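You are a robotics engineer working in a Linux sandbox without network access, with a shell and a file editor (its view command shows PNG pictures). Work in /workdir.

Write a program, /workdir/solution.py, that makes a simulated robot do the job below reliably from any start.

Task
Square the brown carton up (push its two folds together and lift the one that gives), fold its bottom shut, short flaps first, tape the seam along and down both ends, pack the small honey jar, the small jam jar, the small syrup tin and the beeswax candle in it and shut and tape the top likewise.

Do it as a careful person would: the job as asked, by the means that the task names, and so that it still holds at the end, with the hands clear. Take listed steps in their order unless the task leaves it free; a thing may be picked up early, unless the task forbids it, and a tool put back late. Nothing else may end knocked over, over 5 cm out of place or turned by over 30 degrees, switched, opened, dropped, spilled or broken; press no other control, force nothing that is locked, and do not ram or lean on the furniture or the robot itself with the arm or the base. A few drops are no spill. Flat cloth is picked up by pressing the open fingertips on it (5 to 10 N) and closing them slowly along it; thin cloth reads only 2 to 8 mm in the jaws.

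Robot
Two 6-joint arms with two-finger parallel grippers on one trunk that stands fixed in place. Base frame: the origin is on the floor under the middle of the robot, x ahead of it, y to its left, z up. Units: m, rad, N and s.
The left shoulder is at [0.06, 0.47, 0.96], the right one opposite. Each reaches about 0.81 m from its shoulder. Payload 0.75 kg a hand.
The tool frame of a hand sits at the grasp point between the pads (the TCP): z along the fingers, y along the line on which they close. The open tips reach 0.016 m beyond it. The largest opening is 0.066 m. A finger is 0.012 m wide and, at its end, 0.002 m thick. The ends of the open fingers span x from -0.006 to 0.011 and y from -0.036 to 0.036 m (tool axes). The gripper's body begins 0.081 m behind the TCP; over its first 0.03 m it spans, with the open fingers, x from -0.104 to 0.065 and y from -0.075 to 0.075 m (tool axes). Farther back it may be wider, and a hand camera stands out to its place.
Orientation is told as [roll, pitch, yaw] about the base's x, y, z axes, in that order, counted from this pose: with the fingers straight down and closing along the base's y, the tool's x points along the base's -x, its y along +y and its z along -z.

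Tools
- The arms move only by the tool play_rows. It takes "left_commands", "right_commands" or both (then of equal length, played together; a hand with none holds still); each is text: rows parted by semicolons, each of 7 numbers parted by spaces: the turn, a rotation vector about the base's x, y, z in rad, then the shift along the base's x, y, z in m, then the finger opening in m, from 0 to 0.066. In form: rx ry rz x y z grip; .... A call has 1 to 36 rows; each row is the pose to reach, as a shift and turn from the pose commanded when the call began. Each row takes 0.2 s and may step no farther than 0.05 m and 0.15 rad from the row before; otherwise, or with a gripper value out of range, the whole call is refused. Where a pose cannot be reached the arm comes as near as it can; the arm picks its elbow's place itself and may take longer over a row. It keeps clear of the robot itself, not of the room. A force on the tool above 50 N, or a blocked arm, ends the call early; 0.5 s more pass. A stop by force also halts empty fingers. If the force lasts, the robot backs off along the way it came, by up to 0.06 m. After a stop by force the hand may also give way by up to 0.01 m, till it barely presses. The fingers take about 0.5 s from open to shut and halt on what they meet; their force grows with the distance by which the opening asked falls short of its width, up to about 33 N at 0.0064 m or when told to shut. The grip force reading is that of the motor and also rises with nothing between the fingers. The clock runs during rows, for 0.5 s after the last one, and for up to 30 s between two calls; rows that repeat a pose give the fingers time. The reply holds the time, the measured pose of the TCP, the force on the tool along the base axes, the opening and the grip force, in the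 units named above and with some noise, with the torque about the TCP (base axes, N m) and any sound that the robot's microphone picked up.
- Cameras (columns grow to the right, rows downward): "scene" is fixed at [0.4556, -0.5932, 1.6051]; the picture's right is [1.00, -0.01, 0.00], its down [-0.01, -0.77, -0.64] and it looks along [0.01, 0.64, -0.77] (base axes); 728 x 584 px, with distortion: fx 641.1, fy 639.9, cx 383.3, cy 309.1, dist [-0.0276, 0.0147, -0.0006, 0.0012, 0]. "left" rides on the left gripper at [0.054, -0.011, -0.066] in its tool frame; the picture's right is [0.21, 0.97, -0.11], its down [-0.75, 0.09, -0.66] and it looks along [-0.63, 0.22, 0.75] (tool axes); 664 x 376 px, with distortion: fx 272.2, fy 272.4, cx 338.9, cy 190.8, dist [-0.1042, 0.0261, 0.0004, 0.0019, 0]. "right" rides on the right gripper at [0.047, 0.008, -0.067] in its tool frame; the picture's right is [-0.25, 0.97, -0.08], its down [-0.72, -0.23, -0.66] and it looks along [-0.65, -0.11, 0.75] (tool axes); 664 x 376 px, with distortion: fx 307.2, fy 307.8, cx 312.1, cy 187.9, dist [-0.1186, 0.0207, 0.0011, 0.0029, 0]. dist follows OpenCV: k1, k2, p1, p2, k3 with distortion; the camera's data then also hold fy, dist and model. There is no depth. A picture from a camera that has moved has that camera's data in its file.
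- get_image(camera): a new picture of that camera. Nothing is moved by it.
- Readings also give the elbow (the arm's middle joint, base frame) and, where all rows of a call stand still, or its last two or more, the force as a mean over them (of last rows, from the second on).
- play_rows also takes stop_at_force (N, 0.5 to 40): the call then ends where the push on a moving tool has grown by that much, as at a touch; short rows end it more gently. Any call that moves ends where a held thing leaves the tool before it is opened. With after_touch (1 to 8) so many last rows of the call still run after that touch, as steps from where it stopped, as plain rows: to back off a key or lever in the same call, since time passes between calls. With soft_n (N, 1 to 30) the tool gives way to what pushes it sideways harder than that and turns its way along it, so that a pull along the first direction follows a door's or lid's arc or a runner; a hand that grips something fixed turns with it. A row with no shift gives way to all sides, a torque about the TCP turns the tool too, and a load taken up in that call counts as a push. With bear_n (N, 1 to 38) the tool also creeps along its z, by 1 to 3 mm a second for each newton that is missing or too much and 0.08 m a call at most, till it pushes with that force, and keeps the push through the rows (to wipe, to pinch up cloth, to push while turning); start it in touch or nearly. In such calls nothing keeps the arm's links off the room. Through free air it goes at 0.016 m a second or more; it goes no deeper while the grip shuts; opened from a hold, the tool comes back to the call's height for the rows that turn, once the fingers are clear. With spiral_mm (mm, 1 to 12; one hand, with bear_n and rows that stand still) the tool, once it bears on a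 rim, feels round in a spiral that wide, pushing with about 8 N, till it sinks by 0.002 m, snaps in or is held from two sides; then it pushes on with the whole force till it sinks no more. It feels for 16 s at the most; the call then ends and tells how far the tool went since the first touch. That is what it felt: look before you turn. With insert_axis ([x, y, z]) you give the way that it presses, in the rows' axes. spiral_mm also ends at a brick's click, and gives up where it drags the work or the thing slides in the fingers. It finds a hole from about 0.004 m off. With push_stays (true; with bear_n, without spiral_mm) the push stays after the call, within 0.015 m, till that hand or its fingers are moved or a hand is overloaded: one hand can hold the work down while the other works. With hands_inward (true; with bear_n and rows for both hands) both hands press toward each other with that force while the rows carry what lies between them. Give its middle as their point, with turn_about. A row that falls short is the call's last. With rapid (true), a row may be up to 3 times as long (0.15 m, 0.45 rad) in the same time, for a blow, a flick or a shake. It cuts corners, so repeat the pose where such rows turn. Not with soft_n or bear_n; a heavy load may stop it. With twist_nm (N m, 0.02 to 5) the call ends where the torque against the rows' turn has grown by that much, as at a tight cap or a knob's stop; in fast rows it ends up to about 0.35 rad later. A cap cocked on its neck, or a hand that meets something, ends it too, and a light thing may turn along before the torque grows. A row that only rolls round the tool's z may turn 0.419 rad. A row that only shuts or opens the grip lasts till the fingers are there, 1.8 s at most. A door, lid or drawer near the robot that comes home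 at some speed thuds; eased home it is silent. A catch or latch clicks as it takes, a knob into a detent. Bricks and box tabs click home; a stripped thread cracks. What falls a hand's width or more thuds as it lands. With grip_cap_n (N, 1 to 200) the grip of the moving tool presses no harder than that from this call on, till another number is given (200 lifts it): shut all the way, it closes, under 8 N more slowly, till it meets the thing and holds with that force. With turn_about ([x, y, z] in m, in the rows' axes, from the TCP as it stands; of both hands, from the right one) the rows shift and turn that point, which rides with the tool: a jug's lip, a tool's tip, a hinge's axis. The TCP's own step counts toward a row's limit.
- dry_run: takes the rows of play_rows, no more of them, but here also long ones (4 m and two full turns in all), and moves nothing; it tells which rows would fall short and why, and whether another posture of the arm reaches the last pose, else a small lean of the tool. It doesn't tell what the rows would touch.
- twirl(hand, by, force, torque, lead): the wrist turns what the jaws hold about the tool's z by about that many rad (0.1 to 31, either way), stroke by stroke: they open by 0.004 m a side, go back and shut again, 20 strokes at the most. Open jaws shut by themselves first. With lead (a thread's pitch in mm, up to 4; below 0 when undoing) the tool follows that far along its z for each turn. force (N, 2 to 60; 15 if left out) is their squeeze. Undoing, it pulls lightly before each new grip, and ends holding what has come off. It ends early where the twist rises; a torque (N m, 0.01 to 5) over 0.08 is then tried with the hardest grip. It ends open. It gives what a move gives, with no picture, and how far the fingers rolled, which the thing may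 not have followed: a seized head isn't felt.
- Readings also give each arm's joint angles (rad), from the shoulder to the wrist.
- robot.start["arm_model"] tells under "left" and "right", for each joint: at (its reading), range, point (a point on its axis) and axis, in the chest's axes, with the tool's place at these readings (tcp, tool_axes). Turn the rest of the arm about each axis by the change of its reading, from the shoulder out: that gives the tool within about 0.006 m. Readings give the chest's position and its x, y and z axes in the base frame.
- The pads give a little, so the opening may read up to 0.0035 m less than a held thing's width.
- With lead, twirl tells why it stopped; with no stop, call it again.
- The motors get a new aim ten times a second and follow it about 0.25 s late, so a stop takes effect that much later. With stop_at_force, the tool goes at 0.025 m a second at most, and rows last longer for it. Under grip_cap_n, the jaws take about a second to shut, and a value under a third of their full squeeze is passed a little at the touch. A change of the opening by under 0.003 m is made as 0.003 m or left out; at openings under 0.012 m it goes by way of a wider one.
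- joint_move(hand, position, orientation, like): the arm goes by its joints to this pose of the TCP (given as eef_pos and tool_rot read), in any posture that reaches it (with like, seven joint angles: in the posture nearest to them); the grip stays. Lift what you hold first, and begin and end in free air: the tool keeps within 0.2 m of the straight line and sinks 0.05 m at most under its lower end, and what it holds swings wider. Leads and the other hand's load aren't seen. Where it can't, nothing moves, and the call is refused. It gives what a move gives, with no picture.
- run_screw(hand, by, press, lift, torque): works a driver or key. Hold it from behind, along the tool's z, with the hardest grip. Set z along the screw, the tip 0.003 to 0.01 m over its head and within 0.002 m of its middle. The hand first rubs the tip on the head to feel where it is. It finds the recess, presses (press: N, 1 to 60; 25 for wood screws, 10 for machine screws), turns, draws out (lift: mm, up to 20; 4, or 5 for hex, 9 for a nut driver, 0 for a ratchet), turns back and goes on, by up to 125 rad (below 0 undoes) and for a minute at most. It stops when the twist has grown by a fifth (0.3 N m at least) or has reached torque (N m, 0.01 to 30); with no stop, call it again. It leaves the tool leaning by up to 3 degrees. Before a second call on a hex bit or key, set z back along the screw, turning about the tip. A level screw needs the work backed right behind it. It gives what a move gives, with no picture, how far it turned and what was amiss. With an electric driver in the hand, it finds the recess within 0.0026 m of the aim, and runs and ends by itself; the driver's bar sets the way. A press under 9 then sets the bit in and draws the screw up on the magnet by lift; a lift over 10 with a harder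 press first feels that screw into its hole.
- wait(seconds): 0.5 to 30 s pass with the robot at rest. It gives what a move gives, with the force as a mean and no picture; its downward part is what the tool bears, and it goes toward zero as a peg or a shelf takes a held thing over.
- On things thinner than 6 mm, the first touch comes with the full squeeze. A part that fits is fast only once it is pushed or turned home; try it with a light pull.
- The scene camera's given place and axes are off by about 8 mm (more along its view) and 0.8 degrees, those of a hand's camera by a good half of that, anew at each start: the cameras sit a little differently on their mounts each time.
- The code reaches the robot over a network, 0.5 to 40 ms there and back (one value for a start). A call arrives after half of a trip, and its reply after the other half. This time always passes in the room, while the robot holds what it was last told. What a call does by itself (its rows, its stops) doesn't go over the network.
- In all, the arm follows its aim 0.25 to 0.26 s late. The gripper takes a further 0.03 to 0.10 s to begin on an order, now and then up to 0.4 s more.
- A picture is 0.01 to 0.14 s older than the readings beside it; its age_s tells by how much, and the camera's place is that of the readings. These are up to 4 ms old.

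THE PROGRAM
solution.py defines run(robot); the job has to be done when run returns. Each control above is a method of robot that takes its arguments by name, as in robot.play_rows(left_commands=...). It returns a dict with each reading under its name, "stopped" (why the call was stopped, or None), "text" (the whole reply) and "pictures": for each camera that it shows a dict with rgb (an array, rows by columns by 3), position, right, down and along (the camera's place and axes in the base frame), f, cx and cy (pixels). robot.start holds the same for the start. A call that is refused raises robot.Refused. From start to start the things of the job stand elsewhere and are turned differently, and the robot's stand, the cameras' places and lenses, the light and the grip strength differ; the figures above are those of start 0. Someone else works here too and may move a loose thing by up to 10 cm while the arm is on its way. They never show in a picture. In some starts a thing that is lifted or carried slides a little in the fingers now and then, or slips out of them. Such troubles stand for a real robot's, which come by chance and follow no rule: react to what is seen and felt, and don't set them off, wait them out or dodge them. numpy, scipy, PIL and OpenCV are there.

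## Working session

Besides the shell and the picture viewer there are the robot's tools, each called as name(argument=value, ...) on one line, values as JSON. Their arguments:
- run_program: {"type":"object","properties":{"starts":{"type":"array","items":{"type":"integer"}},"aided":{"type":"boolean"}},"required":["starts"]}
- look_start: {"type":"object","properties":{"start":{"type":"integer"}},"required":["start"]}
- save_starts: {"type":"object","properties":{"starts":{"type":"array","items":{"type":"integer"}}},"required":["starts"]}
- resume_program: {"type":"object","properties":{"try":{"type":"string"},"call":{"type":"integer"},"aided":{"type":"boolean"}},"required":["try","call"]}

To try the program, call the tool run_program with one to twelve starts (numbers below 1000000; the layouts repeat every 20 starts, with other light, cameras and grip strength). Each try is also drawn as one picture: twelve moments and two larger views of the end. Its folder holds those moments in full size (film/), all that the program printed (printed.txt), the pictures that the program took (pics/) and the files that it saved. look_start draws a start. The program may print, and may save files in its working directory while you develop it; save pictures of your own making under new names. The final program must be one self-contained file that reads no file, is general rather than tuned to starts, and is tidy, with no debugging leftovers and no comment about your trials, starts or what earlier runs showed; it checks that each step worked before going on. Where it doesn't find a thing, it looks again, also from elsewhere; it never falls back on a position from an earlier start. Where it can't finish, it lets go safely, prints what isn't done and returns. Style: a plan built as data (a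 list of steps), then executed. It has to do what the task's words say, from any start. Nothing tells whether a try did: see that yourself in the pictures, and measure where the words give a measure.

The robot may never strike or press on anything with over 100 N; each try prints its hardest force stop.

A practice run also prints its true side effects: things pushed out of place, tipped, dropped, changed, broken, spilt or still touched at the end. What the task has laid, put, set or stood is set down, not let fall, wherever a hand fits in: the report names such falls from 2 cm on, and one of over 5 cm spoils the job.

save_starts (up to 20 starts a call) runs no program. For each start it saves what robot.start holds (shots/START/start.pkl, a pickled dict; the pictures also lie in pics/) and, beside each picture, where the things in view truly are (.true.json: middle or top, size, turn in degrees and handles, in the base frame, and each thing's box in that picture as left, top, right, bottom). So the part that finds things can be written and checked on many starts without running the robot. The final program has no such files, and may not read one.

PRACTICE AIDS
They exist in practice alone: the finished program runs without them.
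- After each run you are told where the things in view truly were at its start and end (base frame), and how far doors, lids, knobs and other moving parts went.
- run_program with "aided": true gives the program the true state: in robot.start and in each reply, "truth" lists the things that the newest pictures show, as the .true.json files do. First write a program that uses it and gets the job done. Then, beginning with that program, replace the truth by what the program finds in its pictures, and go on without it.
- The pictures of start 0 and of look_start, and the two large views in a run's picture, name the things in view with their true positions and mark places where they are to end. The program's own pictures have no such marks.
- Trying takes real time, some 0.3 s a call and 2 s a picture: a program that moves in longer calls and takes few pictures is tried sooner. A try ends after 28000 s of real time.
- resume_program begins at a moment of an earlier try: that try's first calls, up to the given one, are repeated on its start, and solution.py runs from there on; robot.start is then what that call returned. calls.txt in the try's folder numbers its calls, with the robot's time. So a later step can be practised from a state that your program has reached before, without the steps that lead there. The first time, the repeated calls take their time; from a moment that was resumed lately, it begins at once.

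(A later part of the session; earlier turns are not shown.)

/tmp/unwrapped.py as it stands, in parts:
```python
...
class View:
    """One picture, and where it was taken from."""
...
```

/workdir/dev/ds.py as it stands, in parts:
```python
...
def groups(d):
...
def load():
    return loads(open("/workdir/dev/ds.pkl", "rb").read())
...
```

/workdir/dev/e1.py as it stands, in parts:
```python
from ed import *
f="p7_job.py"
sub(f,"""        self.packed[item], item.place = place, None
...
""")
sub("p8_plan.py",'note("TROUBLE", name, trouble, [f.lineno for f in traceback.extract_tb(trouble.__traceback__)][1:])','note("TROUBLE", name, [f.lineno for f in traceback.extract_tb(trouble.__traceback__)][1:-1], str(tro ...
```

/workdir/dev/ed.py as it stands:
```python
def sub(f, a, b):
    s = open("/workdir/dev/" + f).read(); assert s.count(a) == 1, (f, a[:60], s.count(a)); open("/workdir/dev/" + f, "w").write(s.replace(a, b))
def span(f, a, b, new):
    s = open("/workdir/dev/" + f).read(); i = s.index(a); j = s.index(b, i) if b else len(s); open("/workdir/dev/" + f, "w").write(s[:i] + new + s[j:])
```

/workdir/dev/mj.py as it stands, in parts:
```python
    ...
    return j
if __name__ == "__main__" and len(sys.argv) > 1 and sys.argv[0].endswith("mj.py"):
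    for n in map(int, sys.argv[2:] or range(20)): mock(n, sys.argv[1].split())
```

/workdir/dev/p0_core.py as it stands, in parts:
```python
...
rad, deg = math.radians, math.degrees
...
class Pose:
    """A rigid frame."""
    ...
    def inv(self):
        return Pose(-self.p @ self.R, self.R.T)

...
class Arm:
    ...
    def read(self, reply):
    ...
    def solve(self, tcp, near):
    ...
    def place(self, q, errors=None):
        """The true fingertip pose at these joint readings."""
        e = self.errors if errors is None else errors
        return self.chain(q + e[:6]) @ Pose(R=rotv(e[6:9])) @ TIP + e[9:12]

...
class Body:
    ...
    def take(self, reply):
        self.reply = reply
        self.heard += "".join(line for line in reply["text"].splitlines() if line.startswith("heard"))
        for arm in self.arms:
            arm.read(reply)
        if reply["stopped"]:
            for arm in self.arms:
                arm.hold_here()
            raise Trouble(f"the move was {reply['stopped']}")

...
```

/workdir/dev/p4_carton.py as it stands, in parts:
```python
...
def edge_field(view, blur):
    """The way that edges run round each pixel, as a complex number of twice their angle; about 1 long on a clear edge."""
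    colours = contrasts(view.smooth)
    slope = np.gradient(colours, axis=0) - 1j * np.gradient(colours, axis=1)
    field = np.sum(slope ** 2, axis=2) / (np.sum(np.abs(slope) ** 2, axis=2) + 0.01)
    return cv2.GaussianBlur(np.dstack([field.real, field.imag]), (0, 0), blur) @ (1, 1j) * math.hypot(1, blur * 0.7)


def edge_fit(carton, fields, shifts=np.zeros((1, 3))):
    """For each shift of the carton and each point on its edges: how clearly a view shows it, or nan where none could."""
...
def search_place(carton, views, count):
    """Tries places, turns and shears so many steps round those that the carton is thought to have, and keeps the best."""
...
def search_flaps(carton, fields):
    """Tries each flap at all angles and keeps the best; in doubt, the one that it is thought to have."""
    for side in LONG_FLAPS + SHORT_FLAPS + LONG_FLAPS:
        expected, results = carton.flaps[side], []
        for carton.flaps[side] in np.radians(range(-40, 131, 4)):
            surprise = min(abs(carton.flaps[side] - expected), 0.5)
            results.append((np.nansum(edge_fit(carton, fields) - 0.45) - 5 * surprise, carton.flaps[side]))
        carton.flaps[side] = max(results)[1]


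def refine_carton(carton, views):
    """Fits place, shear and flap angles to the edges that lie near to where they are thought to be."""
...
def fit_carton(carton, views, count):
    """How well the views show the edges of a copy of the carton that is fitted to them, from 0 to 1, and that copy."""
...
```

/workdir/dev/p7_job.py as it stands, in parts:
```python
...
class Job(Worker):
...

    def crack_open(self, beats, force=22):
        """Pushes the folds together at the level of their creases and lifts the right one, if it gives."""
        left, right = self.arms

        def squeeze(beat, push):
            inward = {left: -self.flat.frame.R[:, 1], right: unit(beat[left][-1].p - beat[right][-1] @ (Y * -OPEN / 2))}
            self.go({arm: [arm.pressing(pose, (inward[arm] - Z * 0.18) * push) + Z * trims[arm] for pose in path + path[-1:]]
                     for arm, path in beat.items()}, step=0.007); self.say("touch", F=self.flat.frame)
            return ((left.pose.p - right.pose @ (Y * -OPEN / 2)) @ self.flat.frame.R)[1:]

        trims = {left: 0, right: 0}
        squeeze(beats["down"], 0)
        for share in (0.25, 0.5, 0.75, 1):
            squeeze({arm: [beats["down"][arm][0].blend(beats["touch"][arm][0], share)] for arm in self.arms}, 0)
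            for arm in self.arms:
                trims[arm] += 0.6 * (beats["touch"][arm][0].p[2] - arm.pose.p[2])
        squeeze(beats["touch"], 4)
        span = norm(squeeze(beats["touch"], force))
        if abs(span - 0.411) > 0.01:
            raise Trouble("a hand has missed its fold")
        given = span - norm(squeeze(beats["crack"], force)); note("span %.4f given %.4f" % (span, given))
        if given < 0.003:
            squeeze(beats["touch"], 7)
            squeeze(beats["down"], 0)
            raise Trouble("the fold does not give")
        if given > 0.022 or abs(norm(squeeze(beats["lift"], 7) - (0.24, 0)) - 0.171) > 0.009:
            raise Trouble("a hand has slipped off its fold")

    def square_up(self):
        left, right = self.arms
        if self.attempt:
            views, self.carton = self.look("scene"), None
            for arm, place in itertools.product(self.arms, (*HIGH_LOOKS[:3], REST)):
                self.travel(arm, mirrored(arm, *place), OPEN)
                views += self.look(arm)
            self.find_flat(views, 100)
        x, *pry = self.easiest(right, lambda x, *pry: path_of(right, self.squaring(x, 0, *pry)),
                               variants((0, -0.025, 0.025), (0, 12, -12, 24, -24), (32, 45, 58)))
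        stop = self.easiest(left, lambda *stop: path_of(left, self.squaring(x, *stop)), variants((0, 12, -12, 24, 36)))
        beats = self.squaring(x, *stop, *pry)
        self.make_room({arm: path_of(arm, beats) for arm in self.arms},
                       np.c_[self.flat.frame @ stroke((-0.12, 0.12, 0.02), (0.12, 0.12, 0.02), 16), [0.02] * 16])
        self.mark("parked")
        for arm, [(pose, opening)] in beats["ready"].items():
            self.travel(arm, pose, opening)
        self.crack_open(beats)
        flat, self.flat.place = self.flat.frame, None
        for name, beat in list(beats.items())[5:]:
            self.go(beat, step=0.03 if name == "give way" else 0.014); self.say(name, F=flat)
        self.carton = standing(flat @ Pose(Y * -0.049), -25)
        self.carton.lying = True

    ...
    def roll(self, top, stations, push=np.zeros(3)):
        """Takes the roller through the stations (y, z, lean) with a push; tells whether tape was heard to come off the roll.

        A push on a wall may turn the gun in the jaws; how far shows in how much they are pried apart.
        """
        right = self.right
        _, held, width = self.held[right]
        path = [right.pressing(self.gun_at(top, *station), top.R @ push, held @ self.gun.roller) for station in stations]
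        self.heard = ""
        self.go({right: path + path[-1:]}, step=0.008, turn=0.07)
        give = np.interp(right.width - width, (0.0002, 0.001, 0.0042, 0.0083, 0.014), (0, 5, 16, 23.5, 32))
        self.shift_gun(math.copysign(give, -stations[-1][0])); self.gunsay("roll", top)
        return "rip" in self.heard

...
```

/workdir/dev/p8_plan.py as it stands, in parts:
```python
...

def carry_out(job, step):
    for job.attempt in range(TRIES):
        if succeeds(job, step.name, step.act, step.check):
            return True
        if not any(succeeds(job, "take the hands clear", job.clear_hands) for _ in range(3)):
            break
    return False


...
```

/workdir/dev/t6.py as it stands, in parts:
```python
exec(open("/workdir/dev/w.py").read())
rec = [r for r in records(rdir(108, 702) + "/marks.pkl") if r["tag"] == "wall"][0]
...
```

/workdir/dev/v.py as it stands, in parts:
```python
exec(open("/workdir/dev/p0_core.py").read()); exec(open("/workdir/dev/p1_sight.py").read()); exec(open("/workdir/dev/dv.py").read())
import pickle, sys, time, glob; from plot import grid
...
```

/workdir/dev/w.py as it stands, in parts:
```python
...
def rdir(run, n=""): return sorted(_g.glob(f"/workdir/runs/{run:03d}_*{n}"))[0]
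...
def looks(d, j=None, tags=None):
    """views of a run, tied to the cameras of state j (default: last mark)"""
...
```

resume_program(try="115_start815", call=80, aided=true)

```text
start 815: the program ran to its end; ended at 180 s after 39 calls; force stops 0; side effects: gift carton is still touched; gift carton back is still touched; picture: runs/117_start815/film.png
truly, at the start (base frame, m): brown carton middle [0.446, -0.018, 0.733], turned -98.0 degrees; small honey jar middle [0.365, -0.369, 0.765], turned -106.0 degrees; brown carton inside top [0.402, -0.012, 0.82], turned -98.0 degrees; small jam jar middle [0.65, 0.203, 0.762], turned -90.0 degrees; small syrup tin middle [0.668, -0.295, 0.767], turned -20.0 degrees; beeswax candle middle [0.512, 0.196, 0.761], turned -111.0 degrees; brown carton left bottom flap middle [0.362, 0.03, 0.74], turned to 0.0 degrees (shut 90.0, open 0.0); brown carton front bottom flap middle [0.353, -0.005, 0.733], turned to 0.0 degrees (shut 90.0, open 0.0); brown carton left wall middle [0.451, 0.016, 0.74], turned to 2.0 degrees (shut 90.0, open 0.0); brown carton back bottom flap middle [0.328, -0.173, 0.743], turned to 0.0 degrees (shut 90.0, open 0.0); brown carton right bottom flap middle [0.327, -0.208, 0.736], turned to -0.0 degrees (shut 90.0, open 0.0); brown carton back wall middle [0.421, -0.186, 0.743], turned to 178.0 degrees (shut 90.0, open 0.0); brown carton right wall middle [0.416, -0.221, 0.736], turned to 2.0 degrees (shut 90.0, open 0.0); brown carton left top flap middle [0.54, 0.003, 0.74], turned to 0.0 degrees (shut 90.0, open 0.0); brown carton back top flap middle [0.514, -0.2, 0.743], turned to 0.0 degrees (shut 90.0, open 0.0); brown carton front top flap middle [0.539, -0.032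, 0.733], turned to 0.0 degrees (shut 90.0, open 0.0)
truly, at the end (base frame, m): brown carton middle [0.446, -0.017, 0.733], turned -98.0 degrees; small honey jar middle [0.329, -0.447, 0.765], turned -106.0 degrees; brown carton inside top [0.402, -0.011, 0.82], turned -98.0 degrees; small jam jar middle [0.65, 0.203, 0.762], turned -90.0 degrees; small syrup tin middle [0.668, -0.295, 0.767], turned -20.0 degrees; beeswax candle middle [0.57, 0.254, 0.761], turned -110.0 degrees; brown carton right wall middle [0.416, -0.22, 0.736], turned to 2.3 degrees (shut 90.0, open 0.0); brown carton left wall middle [0.452, 0.017, 0.74], turned to 2.3 degrees (shut 90.0, open 0.0); brown carton back wall middle [0.421, -0.185, 0.744], turned to 177.7 degrees (shut 90.0, open 0.0); brown carton right top flap middle [0.505, -0.233, 0.736], turned to -0.0 degrees (shut 90.0, open 0.0); brown carton right bottom flap middle [0.327, -0.207, 0.736], turned to 0.1 degrees (shut 90.0, open 0.0); brown carton left top flap middle [0.541, 0.004, 0.74], turned to 0.0 degrees (shut 90.0, open 0.0); brown carton left bottom flap middle [0.363, 0.031, 0.74], turned to -0.0 degrees (shut 90.0, open 0.0); brown carton back top flap middle [0.514, -0.199, 0.744], turned to 0.0 degrees (shut 90.0, open 0.0); brown carton back bottom flap middle [0.329, -0.172, 0.744], turned to -0.0 degrees (shut 90.0, open 0.0); brown carton front top flap middle [0.539, -0.031, 0.733], turned to 0.1 degrees (shut 90.0, open 0.0)
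truly, parts that move: brown carton left bottom flap turns from 90 (shut) to 0 (open) degrees: 0 at the start, 0 to 0 on the way, -0 at the end; brown carton front bottom flap turns from 90 (shut) to 0 (open) degrees: 0 at the start, 0 to 0 on the way, 0 at the end; brown carton left wall turns from 90 (shut) to 0 (open) degrees: 2 at the start, 2 to 24.7 on the way, 2.3 at the end; brown carton back bottom flap turns from 90 (shut) to 0 (open) degrees: 0 at the start, 0 to 0 on the way, -0 at the end; brown carton right bottom flap turns from 90 (shut) to 0 (open) degrees: -0 at the start, -0 to 0.1 on the way, 0.1 at the end; brown carton back wall turns from 90 (shut) to 0 (open) degrees: 178 at the start, 155.3 to 178 on the way, 177.7 at the end; brown carton right wall turns from 90 (shut) to 0 (open) degrees: 2 at the start, 2 to 24.8 on the way, 2.3 at the end; brown carton left top flap turns from 90 (shut) to 0 (open) degrees: 0 at the start, 0 to 0 on the way, 0 at the end
resumed 115_start815 parked 0.0003
4 0.4109 (-9,13,12)(19,-8,0,7,6,1) (-9,14,12)(19,-8,0,7,6,1) (-9,14,11)(19,-8,0,7,6,1)
10 0.4101 (-6,18,10)(33,-2,-5,13,2,4) (-7,17,10)(33,-2,-5,13,2,4) (-6,18,11)(33,-2,-5,13,2,4)
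   given 0.0078 (-6,16,9) lw=23
14 0.4101 (-5,19,9)(42,-1,-5,19,1,4) (-4,19,8)(42,-2,-4,18,-1,4) (-4,20,9)(42,-2,-4,18,-1,4)
   given 0.0076 (-5,19,8) lw=24
18 0.4103 (-6,24,8)(51,-1,-2,25,-4,5) (-6,24,8)(51,-1,-2,25,-4,5) (-6,24,8)(51,-1,-2,25,-4,5)
   given 0.0087 (-5,21,8) lw=25
22 0.4095 (-7,29,10)(61,0,-3,42,1,15) (-6,28,11)(61,0,-3,42,1,15) (-6,29,11)(61,0,-3,42,1,15)
   given 0.0086 (-6,28,10) lw=25
```

```bash
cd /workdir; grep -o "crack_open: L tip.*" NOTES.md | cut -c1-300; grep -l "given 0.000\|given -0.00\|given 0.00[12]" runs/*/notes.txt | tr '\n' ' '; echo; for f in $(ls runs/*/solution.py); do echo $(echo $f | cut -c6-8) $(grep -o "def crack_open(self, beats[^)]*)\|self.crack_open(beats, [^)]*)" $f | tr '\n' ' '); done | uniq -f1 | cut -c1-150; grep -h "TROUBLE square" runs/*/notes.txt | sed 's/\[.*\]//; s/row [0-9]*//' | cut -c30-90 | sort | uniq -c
```

```text
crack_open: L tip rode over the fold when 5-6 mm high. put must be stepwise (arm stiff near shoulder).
runs/104_start506/notes.txt 
003
059 def crack_open(self, beats, force, rises) self.crack_open(beats, 22, (0, 0)
069 def crack_open(self, beats, force, *rises) self.crack_open(beats, *SQUEEZES[0])
097 def crack_open(self, beats, force, *rises) self.crack_open(beats, *SQUEEZES[self.attempt])
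101
102 def crack_open(self, beats, force, *rises) self.crack_open(beats, *SQUEEZES[self.attempt])
105 def crack_open(self, beats, force=22, rises=(-0.001, 0)
107 def crack_open(self, beats, force=22)
      3  a hand has missed its fold
      2  the fingers do not get hold of the syrup tin
      1  the fold does not give
      8  the move was stopped in  (left hand): the force on the tool 
      1  the move was stopped in  (left hand): the held thing left th
      2  the move was stopped in  (right hand): the held thing left t
```

```bash
cd /workdir/dev; PYTHONPATH=. python3 - <<'E'
from ed import *
sub("p7_job.py", "    def crack_open(self, beats, force=22):", "    def crack_open(self, beats, force):")
sub("p7_job.py", "self.crack_open(beats)", "self.crack_open(beats, (16 + 2 * self.attempt) * self.firmness)")
s=open("p7_job.py").read(); print(s.count("Z * -22")); open("p7_job.py","w").write(s.replace("Z * -22", "Z * -22 * self.firmness"))
sub("p0_core.py", '''    heard = ""

''', '''    heard = ""
    # The share of their force that the hard pushes are given; each stop lowers it.
    firmness = 1.0

''')
sub("p0_core.py", '''        if reply["stopped"]:
''', '''        if reply["stopped"]:
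            self.firmness *= 0.87 if "force" in reply["stopped"] else 1
''')
sub("p8_plan.py", '''def carry_out(job, step):
''', '''def carry_out(job, step):
    job.firmness = 1.0
''')
E
sed -i 's/each stop lowers it/each stop by force lowers it/' p0_core.py
cat > /tmp/m.py <<'E'
exec(open("/workdir/dev/w.py").read())
import multiprocessing as mp
def one(d):
    j, V = looks(d); out=[]; groups=[]
    for v in V:
        c=v.then.carton
        if c is None or c.taped and False: continue
        key=(v.tag,tuple(c.place.round(5)),tuple(c.flaps.round(4)))
        if groups and groups[-1][0]==key and v.n-groups[-1][1][-1].n<=3: groups[-1][1].append(v)
        else: groups.append((key,[v]))
    for key,vs in groups:
        c=vs[0].then.carton
        if c.taped or len({v.camera.name for v in vs})<2 and key[0] not in("square_up",): continue
        if key[0].startswith(("pack:a","pack:b","pack:c","flare")): continue
        fit,c=fit_carton(c,vs,4); fields={v:edge_field(v,2) for v in vs}
        for side in range(4):
            keep=c.flaps[side]; A=np.radians(range(-40,131,4)); S=[]
            for c.flaps[side] in A: f=edge_fit(c,fields); S.append((np.nansum(f),np.isfinite(f).sum()))
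            c.flaps[side]=keep
            out.append((d[-3:],key[0],len(vs),side,deg(keep),deg(vs[0].then.carton.flaps[side]),fit,np.array(S)))
    return out
if __name__=="__main__":
    with mp.Pool(2) as p: R=sum(p.map(one,sorted(_g.glob("/workdir/runs/115_*"))),[])
    pickle.dump(R,open("/tmp/margins.pkl","wb")); print(len(R))
E
time python3 /tmp/m.py
```

```text
3
804
real	3m5.919s
user	5m56.012s
sys	0m2.779s
```

```bash
cd /workdir/dev; cat > /tmp/m2.py <<'E'
import pickle,numpy as np
R=pickle.load(open("/tmp/margins.pkl","rb")); A=np.arange(-40,131,4)
print("jumps",[(r[0],r[1],r[3],int(r[4]),int(r[5])) for r in R if abs(r[4]-r[5])>20])
for b in (0.45,0.4,0.35,0.3,0.25):
    M=[]
    for d,tag,n,side,a,e,fit,S in R:
        s=S[:,0]-b*S[:,1]; a=a if abs(a-e)<30 else e; near=abs(A-a)<=12; far=abs(A-a)>35
        M.append((round(s[near].max()-s[far].max(),1),d,tag,n,side,int(a),int(A[far][s[far].argmax()])))
    M.sort()
    for kind in (0,1):
        K=[m for m in M if m[4]%2==kind]; U=[m[0] for m in K if m[5]<25]
        print(b,"long short".split()[kind],np.percentile([m[0] for m in K],[1,5,25,50]).round(1),"upright",np.percentile(U,[1,5,25,50]).round(1),[tuple(map(str,m)) for m in K[:2]])
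E
python3 /tmp/m2.py | tr -d "'"
```

```text
jumps [(813, stand_up, 1, 128, 84), (813, pack:d:3, 0, 87, -10), (813, pack:d:3, 1, -27, 0), (813, pack:d:3, 3, 73, 0), (813, pack:d:3, 0, 84, -9), (813, pack:d:3, 1, 108, 0), (813, pack:d:3, 2, 79, -8), (813, pack:d:3, 0, 124, -9), (813, pack:d:3, 1, -30, 0), (813, pack:d:3, 3, 128, 0), (813, pack:d:3, 0, 88, -9), (813, pack:d:3, 1, -29, 1), (813, pack:d:3, 2, 85, -5), (813, pack:d:3, 3, 92, 0), (813, pack:d:3, 1, 103, 1), (813, pack:d:3, 0, 108, -9), (813, pack:d:3, 1, -28, 0), (813, pack:d:3, 3, 102, 0), (813, pack:d:3, 1, 96, -1), (813, pack:d:3, 2, 68, 3), (817, stand_up, 1, 110, 84), (818, parked, 2, 36, 0), (819, stand_up, 1, 111, 84)]
0.45 long [-8.   3.  12.5 18.8] upright [-11.4   0.5  10.7  16.6] [(-18.4, 813, pack:d:3, 3, 0, -9, 88), (-13.1, 813, pack:d:3, 3, 2, -8, 76)]
0.45 short [-7.2 -0.6  3.5 10.2] upright [-7.6 -0.5 11.7 17.6] [(-17.1, 813, stand_up, 3, 1, 84, 128), (-10.9, 813, pack:d:3, 3, 3, 0, 104)]
0.4 long [-5.   3.7 12.6 19.7] upright [-7.7  2.2 11.9 17.3] [(-14.0, 813, pack:d:3, 3, 0, -9, 88), (-8.9, 813, pack:d:3, 3, 2, -8, 76)]
0.4 short [-6.8 -0.6  3.1 10.2] upright [-7.   0.1 12.4 18.1] [(-16.5, 813, stand_up, 3, 1, 84, 128), (-9.1, 813, pack:d:3, 3, 3, 0, 104)]
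0.35 long [-3.6  5.3 12.8 20.6] upright [-4.2  5.3 12.4 17.9] [(-9.6, 813, pack:d:3, 3, 0, -9, 88), (-5.0, 818, parked, 3, 2, 0, 36)]
0.35 short [-6.5 -0.7  2.8 10.4] upright [-6.7  0.3 13.2 18.6] [(-16.5, 813, stand_up, 3, 1, 84, 124), (-7.3, 813, pack:d:3, 3, 3, 0, 104)]
0.3 long [-0.6  5.9 13.1 20.8] upright [-0.6  6.1 12.7 18.4] [(-5.3, 818, parked, 3, 2, 0, 36), (-5.2, 813, pack:d:3, 3, 0, -9, 88)]
0.3 short [-6.2 -0.9  2.4 10.3] upright [-6.2 -0.1 13.1 18.8] [(-16.5, 813, stand_up, 3, 1, 84, 124), (-7.4, 813, pack:d:3, 3, 1, 1, 104)]
0.25 long [-0.8  6.  13.  21.2] upright [-0.8  6.8 12.7 18.6] [(-5.6, 818, parked, 3, 2, 0, 36), (-2.5, 817, aslant, 2, 0, 88, 52)]
0.25 short [-6.1 -1.8  2.1 10.4] upright [-6.   0.1 13.6 19.1] [(-16.6, 813, stand_up, 3, 1, 84, 124), (-8.2, 813, pack:d:3, 3, 1, 1, 104)]
```

```bash
cd /workdir/dev; grep -n "class View" -A22 p1_sight.py | cut -c1-160; grep -n "class Camera" -A16 p1_sight.py | cut -c1-160; head -c 400 ../runs/114_start800/pics/419_left.json | tr -d ' \n'
```

```text
17:class View:
18-    """One picture, and where it was taken from."""
19-
20-    def __init__(self, camera, picture):
21-        self.camera = camera
22-        u, _, v = np.linalg.svd(np.column_stack([picture["right"], picture["down"], picture["along"]]))
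23-        self.mount = Pose(picture["position"], u @ v)
24-        if camera.arm:
25-            self.mount, self.q = camera.arm.reading.inv() @ self.mount, camera.arm.q
26-        self.focus = vec(picture["f"], picture.get("fy", picture["f"]))
27-        self.centre = vec(picture["cx"], picture["cy"])
28-        self.lens = np.array(picture.get("dist", np.zeros(5)), float)
29-        self.rgb = np.asarray(picture["rgb"])
30-        self.smooth = cv2.GaussianBlur(self.rgb.astype(np.float32), (0, 0), 0.8)
31-        self.size = vec(*self.rgb.shape[1::-1])
32-        self.free = None
33-
34-    @property
35-    def pose(self):
36-        arm, errors = self.camera.arm, self.camera.errors
37-        holder = arm.place(self.q) @ TIP.inv() if arm else Pose()
38-        return holder @ self.mount @ Pose(errors[:3], rotv(errors[3:]))
39-
8:class Camera:
9-    """A camera, and what is learnt about it: how it truly sits and in what tone it shows the card."""
10-
11-    def __init__(self, name, arm=None):
12-        self.name, self.arm = name, arm
13-        self.errors = np.zeros(6)
14-        self.cast = np.zeros(3)
15-
16-
17-class View:
18-    """One picture, and where it was taken from."""
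19-
20-    def __init__(self, camera, picture):
21-        self.camera = camera
22-        u, _, v = np.linalg.svd(np.column_stack([picture["right"], picture["down"], picture["along"]]))
23-        self.mount = Pose(picture["position"], u @ v)
24-        if camera.arm:
{"position":[0.2485,0.1636,1.077],"right":[0.6259,0.7664,-0.1445],"down":[0.5726,-0.3257,0.7524],"along":[0.5296,-0.5537,-0.6427],"f":304.0,"cx":339.6,"cy":198.3,"fy":304.5,"dist":[-0.1051,0.0099,-0.0009,0.0001,0],"model":"radial","age_s":0.034}
```

```bash
cd /workdir/dev; cat > /tmp/m3.py <<'E'
exec(open("/workdir/dev/w.py").read())
import json
d=rdir(115,"800"); j,V=looks(d,tags=["pack:d:3"]); ref={v.camera.name:v for v in V}; c0=V[-1].then.carton; print(list(ref),np.degrees(c0.flaps))
def load(name):
    f="/workdir/runs/114_start800/pics/"+name; p=json.load(open(f+".json")); p["rgb"]=cv2.imread(f+".png")[...,::-1].copy(); r=ref[name.split("_")[1]]; cam=r.camera
    if cam.arm:
        u,_,v=np.linalg.svd(np.column_stack([p["right"],p["down"],p["along"]])); cam.arm.reading=Pose(p["position"],u@v)@r.mount.inv(); cam.arm.q=cam.arm.solve(cam.arm.reading,r.q)
    return View(cam,p)
for names in ("419_left 421_right 422_scene","428_left 430_right 431_scene","486_left 488_right 489_scene"):
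    vs=[load(n) for n in names.split()]; c=copy.deepcopy(c0); search_place(c,vs,4); refine_carton(c,vs); fields={v:edge_field(v,2) for v in vs}
    A=np.arange(-40,131,4); S=[]
    for c.flaps[0] in np.radians(A): f=edge_fit(c,fields); S.append((np.nansum(f),np.isfinite(f).sum()))
    S=np.array(S)
    print([(b,round(float((s:=S[:,0]-b*S[:,1])[abs(A+10)<12].max()-s[A>25].max()),1)) for b in (0.45,0.4,0.35,0.3,0.25)],S[7],S[34])
E
python3 /tmp/m3.py
```

```text
['left', 'scene', 'right'] [-11.725  84.     -5.404  -0.565]
[(0.45, -2.8), (0.4, -0.5), (0.35, 1.8), (0.3, 4.1), (0.25, 6.4)] [356.566 518.   ] [338.646 472.   ]
[(0.45, -1.6), (0.4, 0.4), (0.35, 2.5), (0.3, 4.5), (0.25, 6.6)] [351.061 511.   ] [334.227 470.   ]
[(0.45, -1.5), (0.4, 0.7), (0.35, 2.9), (0.3, 5.1), (0.25, 7.3)] [341.749 518.   ] [324.32 475.  ]
```

```bash
cd /workdir/dev; PYTHONPATH=. python3 - <<'E'
from ed import *
sub("p4_carton.py", "surprise = min(abs(carton.flaps[side] - expected), 0.5)", "surprise = min(abs(carton.flaps[side] - expected), 1.0)")
sub("p4_carton.py", "edge_fit(carton, fields) - 0.45)", "edge_fit(carton, fields) - 0.3)")
E
./m4 > /tmp/after.txt; cat /tmp/a.txt /tmp/b.txt | grep -E "^[0-9]+ " | awk '{printf "%s:%s:%d ", $1, $2, NF-3}'; echo; sed 's/lift_gunT\?:tap-[0-9]*,\?//g; s/run_wallT:stand-\?[0-9]*,\?//g; s/lay_tapeT:stand[0-9]*,\?//g' /tmp/after.txt; echo; cat /tmp/a.txt /tmp/b.txt | grep "sliding" | sort | uniq -c | sort -rn | head; ./mkd
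```

```text
0:ok:9 1:ok:9 2:ok:8 3:ok:8 4:ok:9 5:ok:8 6:ok:8 7:ok:8 8:ok:8 9:ok:9 10:ok:8 11:ok:9 12:ok:9 13:ok:8 14:ok:7 15:ok:8 16:ok:8 17:ok:8 18:ok:8 19:ok:9 
0: ; 1: ; 2: ; 3: ; 4: ; 5: ; 6: ; 7: ; 8: ; 9: ; 10: ; 11: ; 12: ; 13: ; 14: ; 15: ; 16: ; 17: ; 18: ; 19: ; 
    126     sliding (50, 0) 0.0
     20     sliding (32, 0) 0.2
     16     sliding (50, 15) 0.0
      2     sliding (41, 15) 0.1
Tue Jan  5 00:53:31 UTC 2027
```

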